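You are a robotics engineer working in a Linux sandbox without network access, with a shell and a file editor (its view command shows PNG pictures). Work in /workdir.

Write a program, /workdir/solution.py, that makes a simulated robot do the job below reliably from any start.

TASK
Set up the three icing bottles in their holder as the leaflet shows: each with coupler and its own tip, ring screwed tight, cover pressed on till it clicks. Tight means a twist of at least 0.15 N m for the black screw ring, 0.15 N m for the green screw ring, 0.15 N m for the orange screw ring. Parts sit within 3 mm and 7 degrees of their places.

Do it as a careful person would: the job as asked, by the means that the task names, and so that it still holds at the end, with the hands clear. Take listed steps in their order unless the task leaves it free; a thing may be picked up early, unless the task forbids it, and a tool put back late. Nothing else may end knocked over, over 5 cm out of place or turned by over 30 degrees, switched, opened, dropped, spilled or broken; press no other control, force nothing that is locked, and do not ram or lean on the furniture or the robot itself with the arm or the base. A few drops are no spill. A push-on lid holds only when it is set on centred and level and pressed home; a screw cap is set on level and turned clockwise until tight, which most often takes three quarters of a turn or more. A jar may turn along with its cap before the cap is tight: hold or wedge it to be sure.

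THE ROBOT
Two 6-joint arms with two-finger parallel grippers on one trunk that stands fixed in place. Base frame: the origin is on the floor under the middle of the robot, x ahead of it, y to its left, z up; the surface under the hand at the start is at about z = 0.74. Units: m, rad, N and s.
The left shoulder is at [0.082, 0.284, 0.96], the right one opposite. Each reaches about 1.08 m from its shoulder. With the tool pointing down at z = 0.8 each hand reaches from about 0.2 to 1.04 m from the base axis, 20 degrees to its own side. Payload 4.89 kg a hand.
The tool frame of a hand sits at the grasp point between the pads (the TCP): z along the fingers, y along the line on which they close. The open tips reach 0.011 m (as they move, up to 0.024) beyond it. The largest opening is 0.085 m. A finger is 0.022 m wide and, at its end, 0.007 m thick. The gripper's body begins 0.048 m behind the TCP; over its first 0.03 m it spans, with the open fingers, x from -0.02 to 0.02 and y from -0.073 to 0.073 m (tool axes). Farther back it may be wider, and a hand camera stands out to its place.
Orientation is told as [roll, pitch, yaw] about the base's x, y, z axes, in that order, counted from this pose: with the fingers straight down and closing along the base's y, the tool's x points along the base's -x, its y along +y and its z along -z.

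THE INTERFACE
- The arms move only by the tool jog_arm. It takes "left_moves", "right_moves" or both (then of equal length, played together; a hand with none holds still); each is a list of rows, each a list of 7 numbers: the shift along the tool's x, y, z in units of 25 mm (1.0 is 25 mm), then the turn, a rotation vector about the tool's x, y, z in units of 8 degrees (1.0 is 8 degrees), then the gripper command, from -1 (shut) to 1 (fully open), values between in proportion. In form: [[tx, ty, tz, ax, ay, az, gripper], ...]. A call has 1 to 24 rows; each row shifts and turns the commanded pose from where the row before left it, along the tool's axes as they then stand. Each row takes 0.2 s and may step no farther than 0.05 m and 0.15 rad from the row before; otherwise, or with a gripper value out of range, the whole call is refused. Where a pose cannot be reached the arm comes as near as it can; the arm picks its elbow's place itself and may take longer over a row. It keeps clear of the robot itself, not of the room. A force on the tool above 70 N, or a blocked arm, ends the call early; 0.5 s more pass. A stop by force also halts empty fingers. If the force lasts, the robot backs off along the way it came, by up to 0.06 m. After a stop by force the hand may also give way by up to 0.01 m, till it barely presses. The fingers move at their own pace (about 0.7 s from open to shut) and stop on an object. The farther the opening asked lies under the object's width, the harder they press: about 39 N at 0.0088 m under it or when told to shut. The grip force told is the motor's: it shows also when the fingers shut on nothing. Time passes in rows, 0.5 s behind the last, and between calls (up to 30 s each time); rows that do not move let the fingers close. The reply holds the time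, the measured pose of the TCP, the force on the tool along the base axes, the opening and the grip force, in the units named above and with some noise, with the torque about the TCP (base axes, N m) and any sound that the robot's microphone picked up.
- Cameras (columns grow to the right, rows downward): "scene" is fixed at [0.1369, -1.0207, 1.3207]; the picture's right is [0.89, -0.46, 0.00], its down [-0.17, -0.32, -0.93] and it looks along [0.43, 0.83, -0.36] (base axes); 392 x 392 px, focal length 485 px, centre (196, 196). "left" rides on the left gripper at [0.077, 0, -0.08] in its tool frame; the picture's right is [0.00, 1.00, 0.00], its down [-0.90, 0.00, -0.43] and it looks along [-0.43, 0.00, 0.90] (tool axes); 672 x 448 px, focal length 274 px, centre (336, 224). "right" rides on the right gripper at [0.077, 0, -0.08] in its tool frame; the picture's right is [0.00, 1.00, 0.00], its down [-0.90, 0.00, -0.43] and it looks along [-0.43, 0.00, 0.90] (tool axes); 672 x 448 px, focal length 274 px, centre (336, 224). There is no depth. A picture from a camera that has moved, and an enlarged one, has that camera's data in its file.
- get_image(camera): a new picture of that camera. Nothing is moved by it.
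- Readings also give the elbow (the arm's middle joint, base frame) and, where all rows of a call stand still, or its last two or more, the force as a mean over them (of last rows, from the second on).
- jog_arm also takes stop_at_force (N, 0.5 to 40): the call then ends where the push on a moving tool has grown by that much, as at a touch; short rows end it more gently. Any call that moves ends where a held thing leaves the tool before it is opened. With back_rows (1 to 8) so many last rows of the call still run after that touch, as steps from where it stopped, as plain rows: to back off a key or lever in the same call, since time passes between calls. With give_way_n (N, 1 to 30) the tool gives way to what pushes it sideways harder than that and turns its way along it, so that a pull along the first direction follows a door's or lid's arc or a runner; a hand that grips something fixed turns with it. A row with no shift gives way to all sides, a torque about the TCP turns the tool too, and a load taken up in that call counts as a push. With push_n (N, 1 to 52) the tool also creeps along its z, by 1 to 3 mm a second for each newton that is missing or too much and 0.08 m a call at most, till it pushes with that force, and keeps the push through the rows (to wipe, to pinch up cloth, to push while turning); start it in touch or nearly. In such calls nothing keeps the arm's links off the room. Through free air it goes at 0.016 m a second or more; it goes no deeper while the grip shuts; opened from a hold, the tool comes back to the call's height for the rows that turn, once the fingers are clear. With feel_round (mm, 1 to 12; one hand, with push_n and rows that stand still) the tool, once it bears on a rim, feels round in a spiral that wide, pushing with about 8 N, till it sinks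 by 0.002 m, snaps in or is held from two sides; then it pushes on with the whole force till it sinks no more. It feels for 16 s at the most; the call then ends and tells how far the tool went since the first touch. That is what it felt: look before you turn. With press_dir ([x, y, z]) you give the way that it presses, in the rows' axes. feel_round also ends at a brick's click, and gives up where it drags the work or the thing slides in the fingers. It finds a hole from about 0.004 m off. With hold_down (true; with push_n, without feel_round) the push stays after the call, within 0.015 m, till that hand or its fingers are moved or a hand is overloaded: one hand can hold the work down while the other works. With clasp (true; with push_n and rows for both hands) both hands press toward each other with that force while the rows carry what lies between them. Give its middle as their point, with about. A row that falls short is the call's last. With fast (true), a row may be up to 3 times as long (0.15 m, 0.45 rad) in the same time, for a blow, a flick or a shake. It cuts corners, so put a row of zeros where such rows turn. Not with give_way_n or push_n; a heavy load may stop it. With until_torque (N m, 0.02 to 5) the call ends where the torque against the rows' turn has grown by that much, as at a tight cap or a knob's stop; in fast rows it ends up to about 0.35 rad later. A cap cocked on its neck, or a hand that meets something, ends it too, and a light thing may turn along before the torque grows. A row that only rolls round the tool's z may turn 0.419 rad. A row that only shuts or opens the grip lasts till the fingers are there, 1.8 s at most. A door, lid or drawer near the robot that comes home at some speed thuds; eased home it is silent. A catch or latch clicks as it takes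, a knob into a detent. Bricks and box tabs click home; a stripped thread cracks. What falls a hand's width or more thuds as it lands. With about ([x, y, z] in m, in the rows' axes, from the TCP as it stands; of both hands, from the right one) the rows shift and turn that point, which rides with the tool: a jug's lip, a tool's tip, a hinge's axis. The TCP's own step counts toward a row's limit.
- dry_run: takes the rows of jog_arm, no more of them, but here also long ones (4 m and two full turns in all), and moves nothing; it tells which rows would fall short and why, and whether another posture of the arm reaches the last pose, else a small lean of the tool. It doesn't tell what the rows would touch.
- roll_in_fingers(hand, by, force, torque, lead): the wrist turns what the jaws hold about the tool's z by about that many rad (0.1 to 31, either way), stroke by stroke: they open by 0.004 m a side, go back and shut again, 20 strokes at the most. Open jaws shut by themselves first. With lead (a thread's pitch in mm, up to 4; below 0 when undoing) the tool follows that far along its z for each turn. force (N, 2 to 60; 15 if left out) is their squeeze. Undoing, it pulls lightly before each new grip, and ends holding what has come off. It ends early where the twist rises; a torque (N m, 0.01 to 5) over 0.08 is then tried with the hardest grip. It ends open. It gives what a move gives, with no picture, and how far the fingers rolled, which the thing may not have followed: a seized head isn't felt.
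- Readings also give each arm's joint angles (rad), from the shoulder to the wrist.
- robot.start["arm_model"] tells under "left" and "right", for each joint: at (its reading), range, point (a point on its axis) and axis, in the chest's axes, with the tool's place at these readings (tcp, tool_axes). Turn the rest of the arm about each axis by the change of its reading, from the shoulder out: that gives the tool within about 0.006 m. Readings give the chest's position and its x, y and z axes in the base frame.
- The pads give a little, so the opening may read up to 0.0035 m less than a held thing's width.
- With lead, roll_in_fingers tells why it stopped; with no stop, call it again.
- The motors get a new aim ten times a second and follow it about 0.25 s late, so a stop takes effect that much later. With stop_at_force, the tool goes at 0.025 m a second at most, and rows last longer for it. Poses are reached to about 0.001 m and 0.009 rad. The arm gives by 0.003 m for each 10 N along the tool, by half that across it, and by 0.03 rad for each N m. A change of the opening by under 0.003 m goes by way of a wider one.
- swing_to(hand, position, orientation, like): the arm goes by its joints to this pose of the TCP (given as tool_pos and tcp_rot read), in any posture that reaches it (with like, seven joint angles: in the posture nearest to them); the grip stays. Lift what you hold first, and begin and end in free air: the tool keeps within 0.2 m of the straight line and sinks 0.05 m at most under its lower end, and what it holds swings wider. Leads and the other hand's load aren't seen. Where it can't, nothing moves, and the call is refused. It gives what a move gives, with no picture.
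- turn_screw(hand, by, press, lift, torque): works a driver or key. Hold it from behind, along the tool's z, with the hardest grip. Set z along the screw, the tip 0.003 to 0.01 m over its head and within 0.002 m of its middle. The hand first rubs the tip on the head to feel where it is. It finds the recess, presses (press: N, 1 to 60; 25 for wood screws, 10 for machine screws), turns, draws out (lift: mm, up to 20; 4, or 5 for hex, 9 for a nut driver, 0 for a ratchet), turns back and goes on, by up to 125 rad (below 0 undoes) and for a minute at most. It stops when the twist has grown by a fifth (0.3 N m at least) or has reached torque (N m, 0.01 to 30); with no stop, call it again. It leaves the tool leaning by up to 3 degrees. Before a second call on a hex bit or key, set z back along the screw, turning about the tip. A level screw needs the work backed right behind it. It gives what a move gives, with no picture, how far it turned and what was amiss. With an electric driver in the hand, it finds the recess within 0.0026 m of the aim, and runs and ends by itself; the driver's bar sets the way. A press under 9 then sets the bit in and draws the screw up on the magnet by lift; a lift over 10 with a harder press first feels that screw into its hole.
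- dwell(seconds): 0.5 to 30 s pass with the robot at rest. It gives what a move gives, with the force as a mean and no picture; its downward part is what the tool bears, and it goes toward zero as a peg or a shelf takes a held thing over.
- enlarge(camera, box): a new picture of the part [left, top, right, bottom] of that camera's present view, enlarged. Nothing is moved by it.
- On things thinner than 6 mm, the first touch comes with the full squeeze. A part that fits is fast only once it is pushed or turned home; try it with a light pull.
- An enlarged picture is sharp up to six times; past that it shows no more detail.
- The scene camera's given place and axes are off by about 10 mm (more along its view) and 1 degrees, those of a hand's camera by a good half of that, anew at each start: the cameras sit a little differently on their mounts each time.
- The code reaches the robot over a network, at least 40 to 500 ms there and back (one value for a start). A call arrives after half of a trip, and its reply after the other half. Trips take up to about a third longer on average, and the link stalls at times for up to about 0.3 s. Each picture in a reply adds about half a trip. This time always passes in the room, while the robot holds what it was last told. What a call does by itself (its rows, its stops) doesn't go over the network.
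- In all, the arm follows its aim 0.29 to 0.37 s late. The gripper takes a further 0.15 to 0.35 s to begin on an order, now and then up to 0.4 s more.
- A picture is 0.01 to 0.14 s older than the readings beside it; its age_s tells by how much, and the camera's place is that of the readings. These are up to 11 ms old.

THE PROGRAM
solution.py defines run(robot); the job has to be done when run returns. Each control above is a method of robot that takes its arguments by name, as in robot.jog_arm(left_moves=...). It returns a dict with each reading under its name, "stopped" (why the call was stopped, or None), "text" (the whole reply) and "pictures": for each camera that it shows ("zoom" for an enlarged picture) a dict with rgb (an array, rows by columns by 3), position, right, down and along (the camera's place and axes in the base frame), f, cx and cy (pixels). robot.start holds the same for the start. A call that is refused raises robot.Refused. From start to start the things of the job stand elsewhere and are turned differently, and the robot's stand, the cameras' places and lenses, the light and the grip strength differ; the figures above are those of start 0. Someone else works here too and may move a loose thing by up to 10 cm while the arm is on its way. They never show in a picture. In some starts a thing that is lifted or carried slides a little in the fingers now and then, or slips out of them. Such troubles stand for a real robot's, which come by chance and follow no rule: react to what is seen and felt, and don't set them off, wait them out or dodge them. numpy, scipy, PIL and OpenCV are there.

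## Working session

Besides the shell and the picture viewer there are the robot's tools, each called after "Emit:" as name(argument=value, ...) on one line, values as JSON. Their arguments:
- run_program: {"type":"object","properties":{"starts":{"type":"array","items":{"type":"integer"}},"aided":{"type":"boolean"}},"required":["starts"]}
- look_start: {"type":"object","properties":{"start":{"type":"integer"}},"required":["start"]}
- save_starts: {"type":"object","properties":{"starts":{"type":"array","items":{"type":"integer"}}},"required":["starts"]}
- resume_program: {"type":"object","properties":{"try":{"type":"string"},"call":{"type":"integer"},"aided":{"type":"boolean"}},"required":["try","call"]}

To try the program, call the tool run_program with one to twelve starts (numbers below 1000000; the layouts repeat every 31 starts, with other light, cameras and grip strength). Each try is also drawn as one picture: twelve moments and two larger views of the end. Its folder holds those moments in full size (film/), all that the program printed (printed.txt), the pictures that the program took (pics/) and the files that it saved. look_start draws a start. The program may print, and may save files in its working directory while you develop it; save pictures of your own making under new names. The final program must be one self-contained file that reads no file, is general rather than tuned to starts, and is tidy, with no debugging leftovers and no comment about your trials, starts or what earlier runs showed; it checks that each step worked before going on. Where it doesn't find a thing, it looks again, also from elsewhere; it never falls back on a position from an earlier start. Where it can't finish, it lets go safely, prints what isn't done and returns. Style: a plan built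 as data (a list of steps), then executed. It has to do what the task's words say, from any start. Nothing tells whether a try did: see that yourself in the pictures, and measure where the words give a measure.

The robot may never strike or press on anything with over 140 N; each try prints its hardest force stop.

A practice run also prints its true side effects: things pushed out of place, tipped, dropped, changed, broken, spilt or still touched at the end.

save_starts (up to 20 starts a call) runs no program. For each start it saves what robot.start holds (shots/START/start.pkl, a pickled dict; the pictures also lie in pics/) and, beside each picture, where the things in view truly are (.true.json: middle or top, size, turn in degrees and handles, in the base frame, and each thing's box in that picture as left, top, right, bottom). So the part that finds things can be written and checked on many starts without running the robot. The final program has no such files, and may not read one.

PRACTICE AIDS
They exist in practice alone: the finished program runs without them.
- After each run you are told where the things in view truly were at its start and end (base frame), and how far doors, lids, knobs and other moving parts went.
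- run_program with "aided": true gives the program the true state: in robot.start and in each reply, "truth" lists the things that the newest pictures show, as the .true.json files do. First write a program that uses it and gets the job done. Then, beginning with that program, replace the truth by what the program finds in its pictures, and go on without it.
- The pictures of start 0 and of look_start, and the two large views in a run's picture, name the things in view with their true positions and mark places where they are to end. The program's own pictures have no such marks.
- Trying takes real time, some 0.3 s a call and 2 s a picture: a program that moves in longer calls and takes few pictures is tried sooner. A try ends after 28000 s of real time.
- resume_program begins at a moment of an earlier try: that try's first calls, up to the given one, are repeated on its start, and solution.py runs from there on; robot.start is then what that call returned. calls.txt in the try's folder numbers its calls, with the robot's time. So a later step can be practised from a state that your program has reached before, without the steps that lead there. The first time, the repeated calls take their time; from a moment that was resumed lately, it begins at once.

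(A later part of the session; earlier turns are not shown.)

View /workdir/v/a.png

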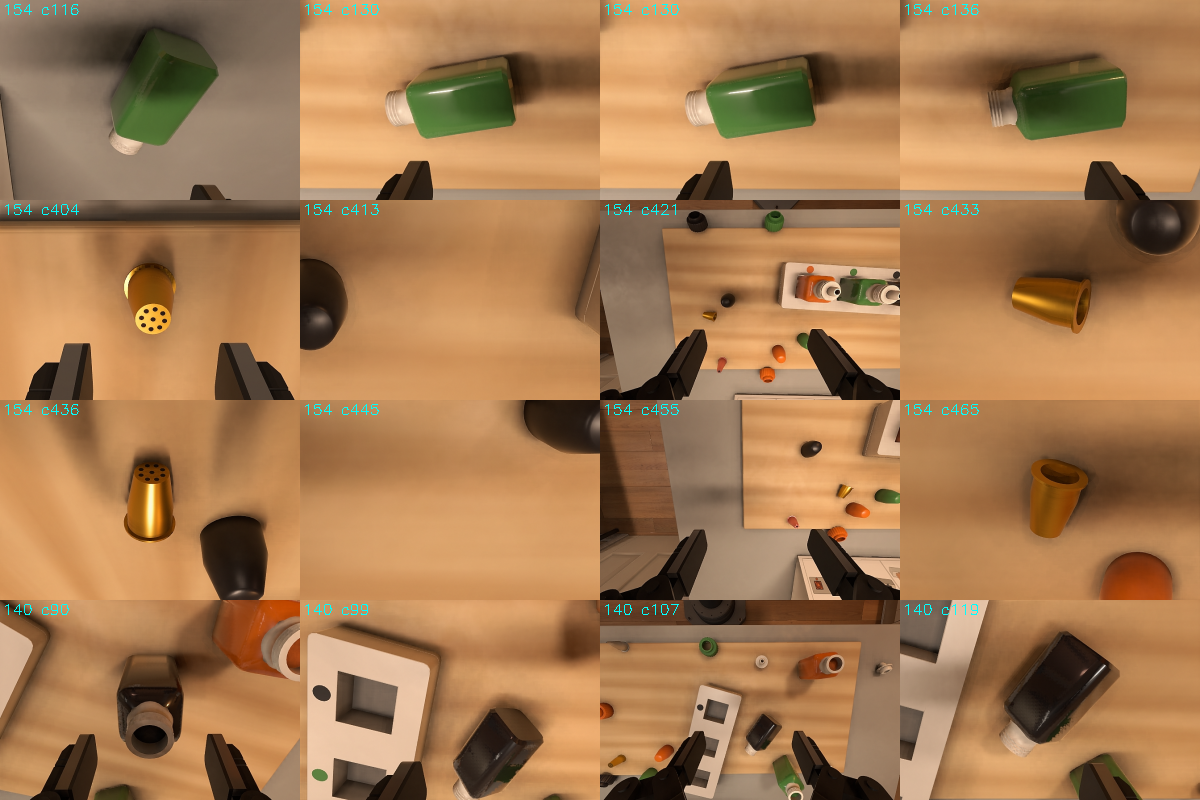

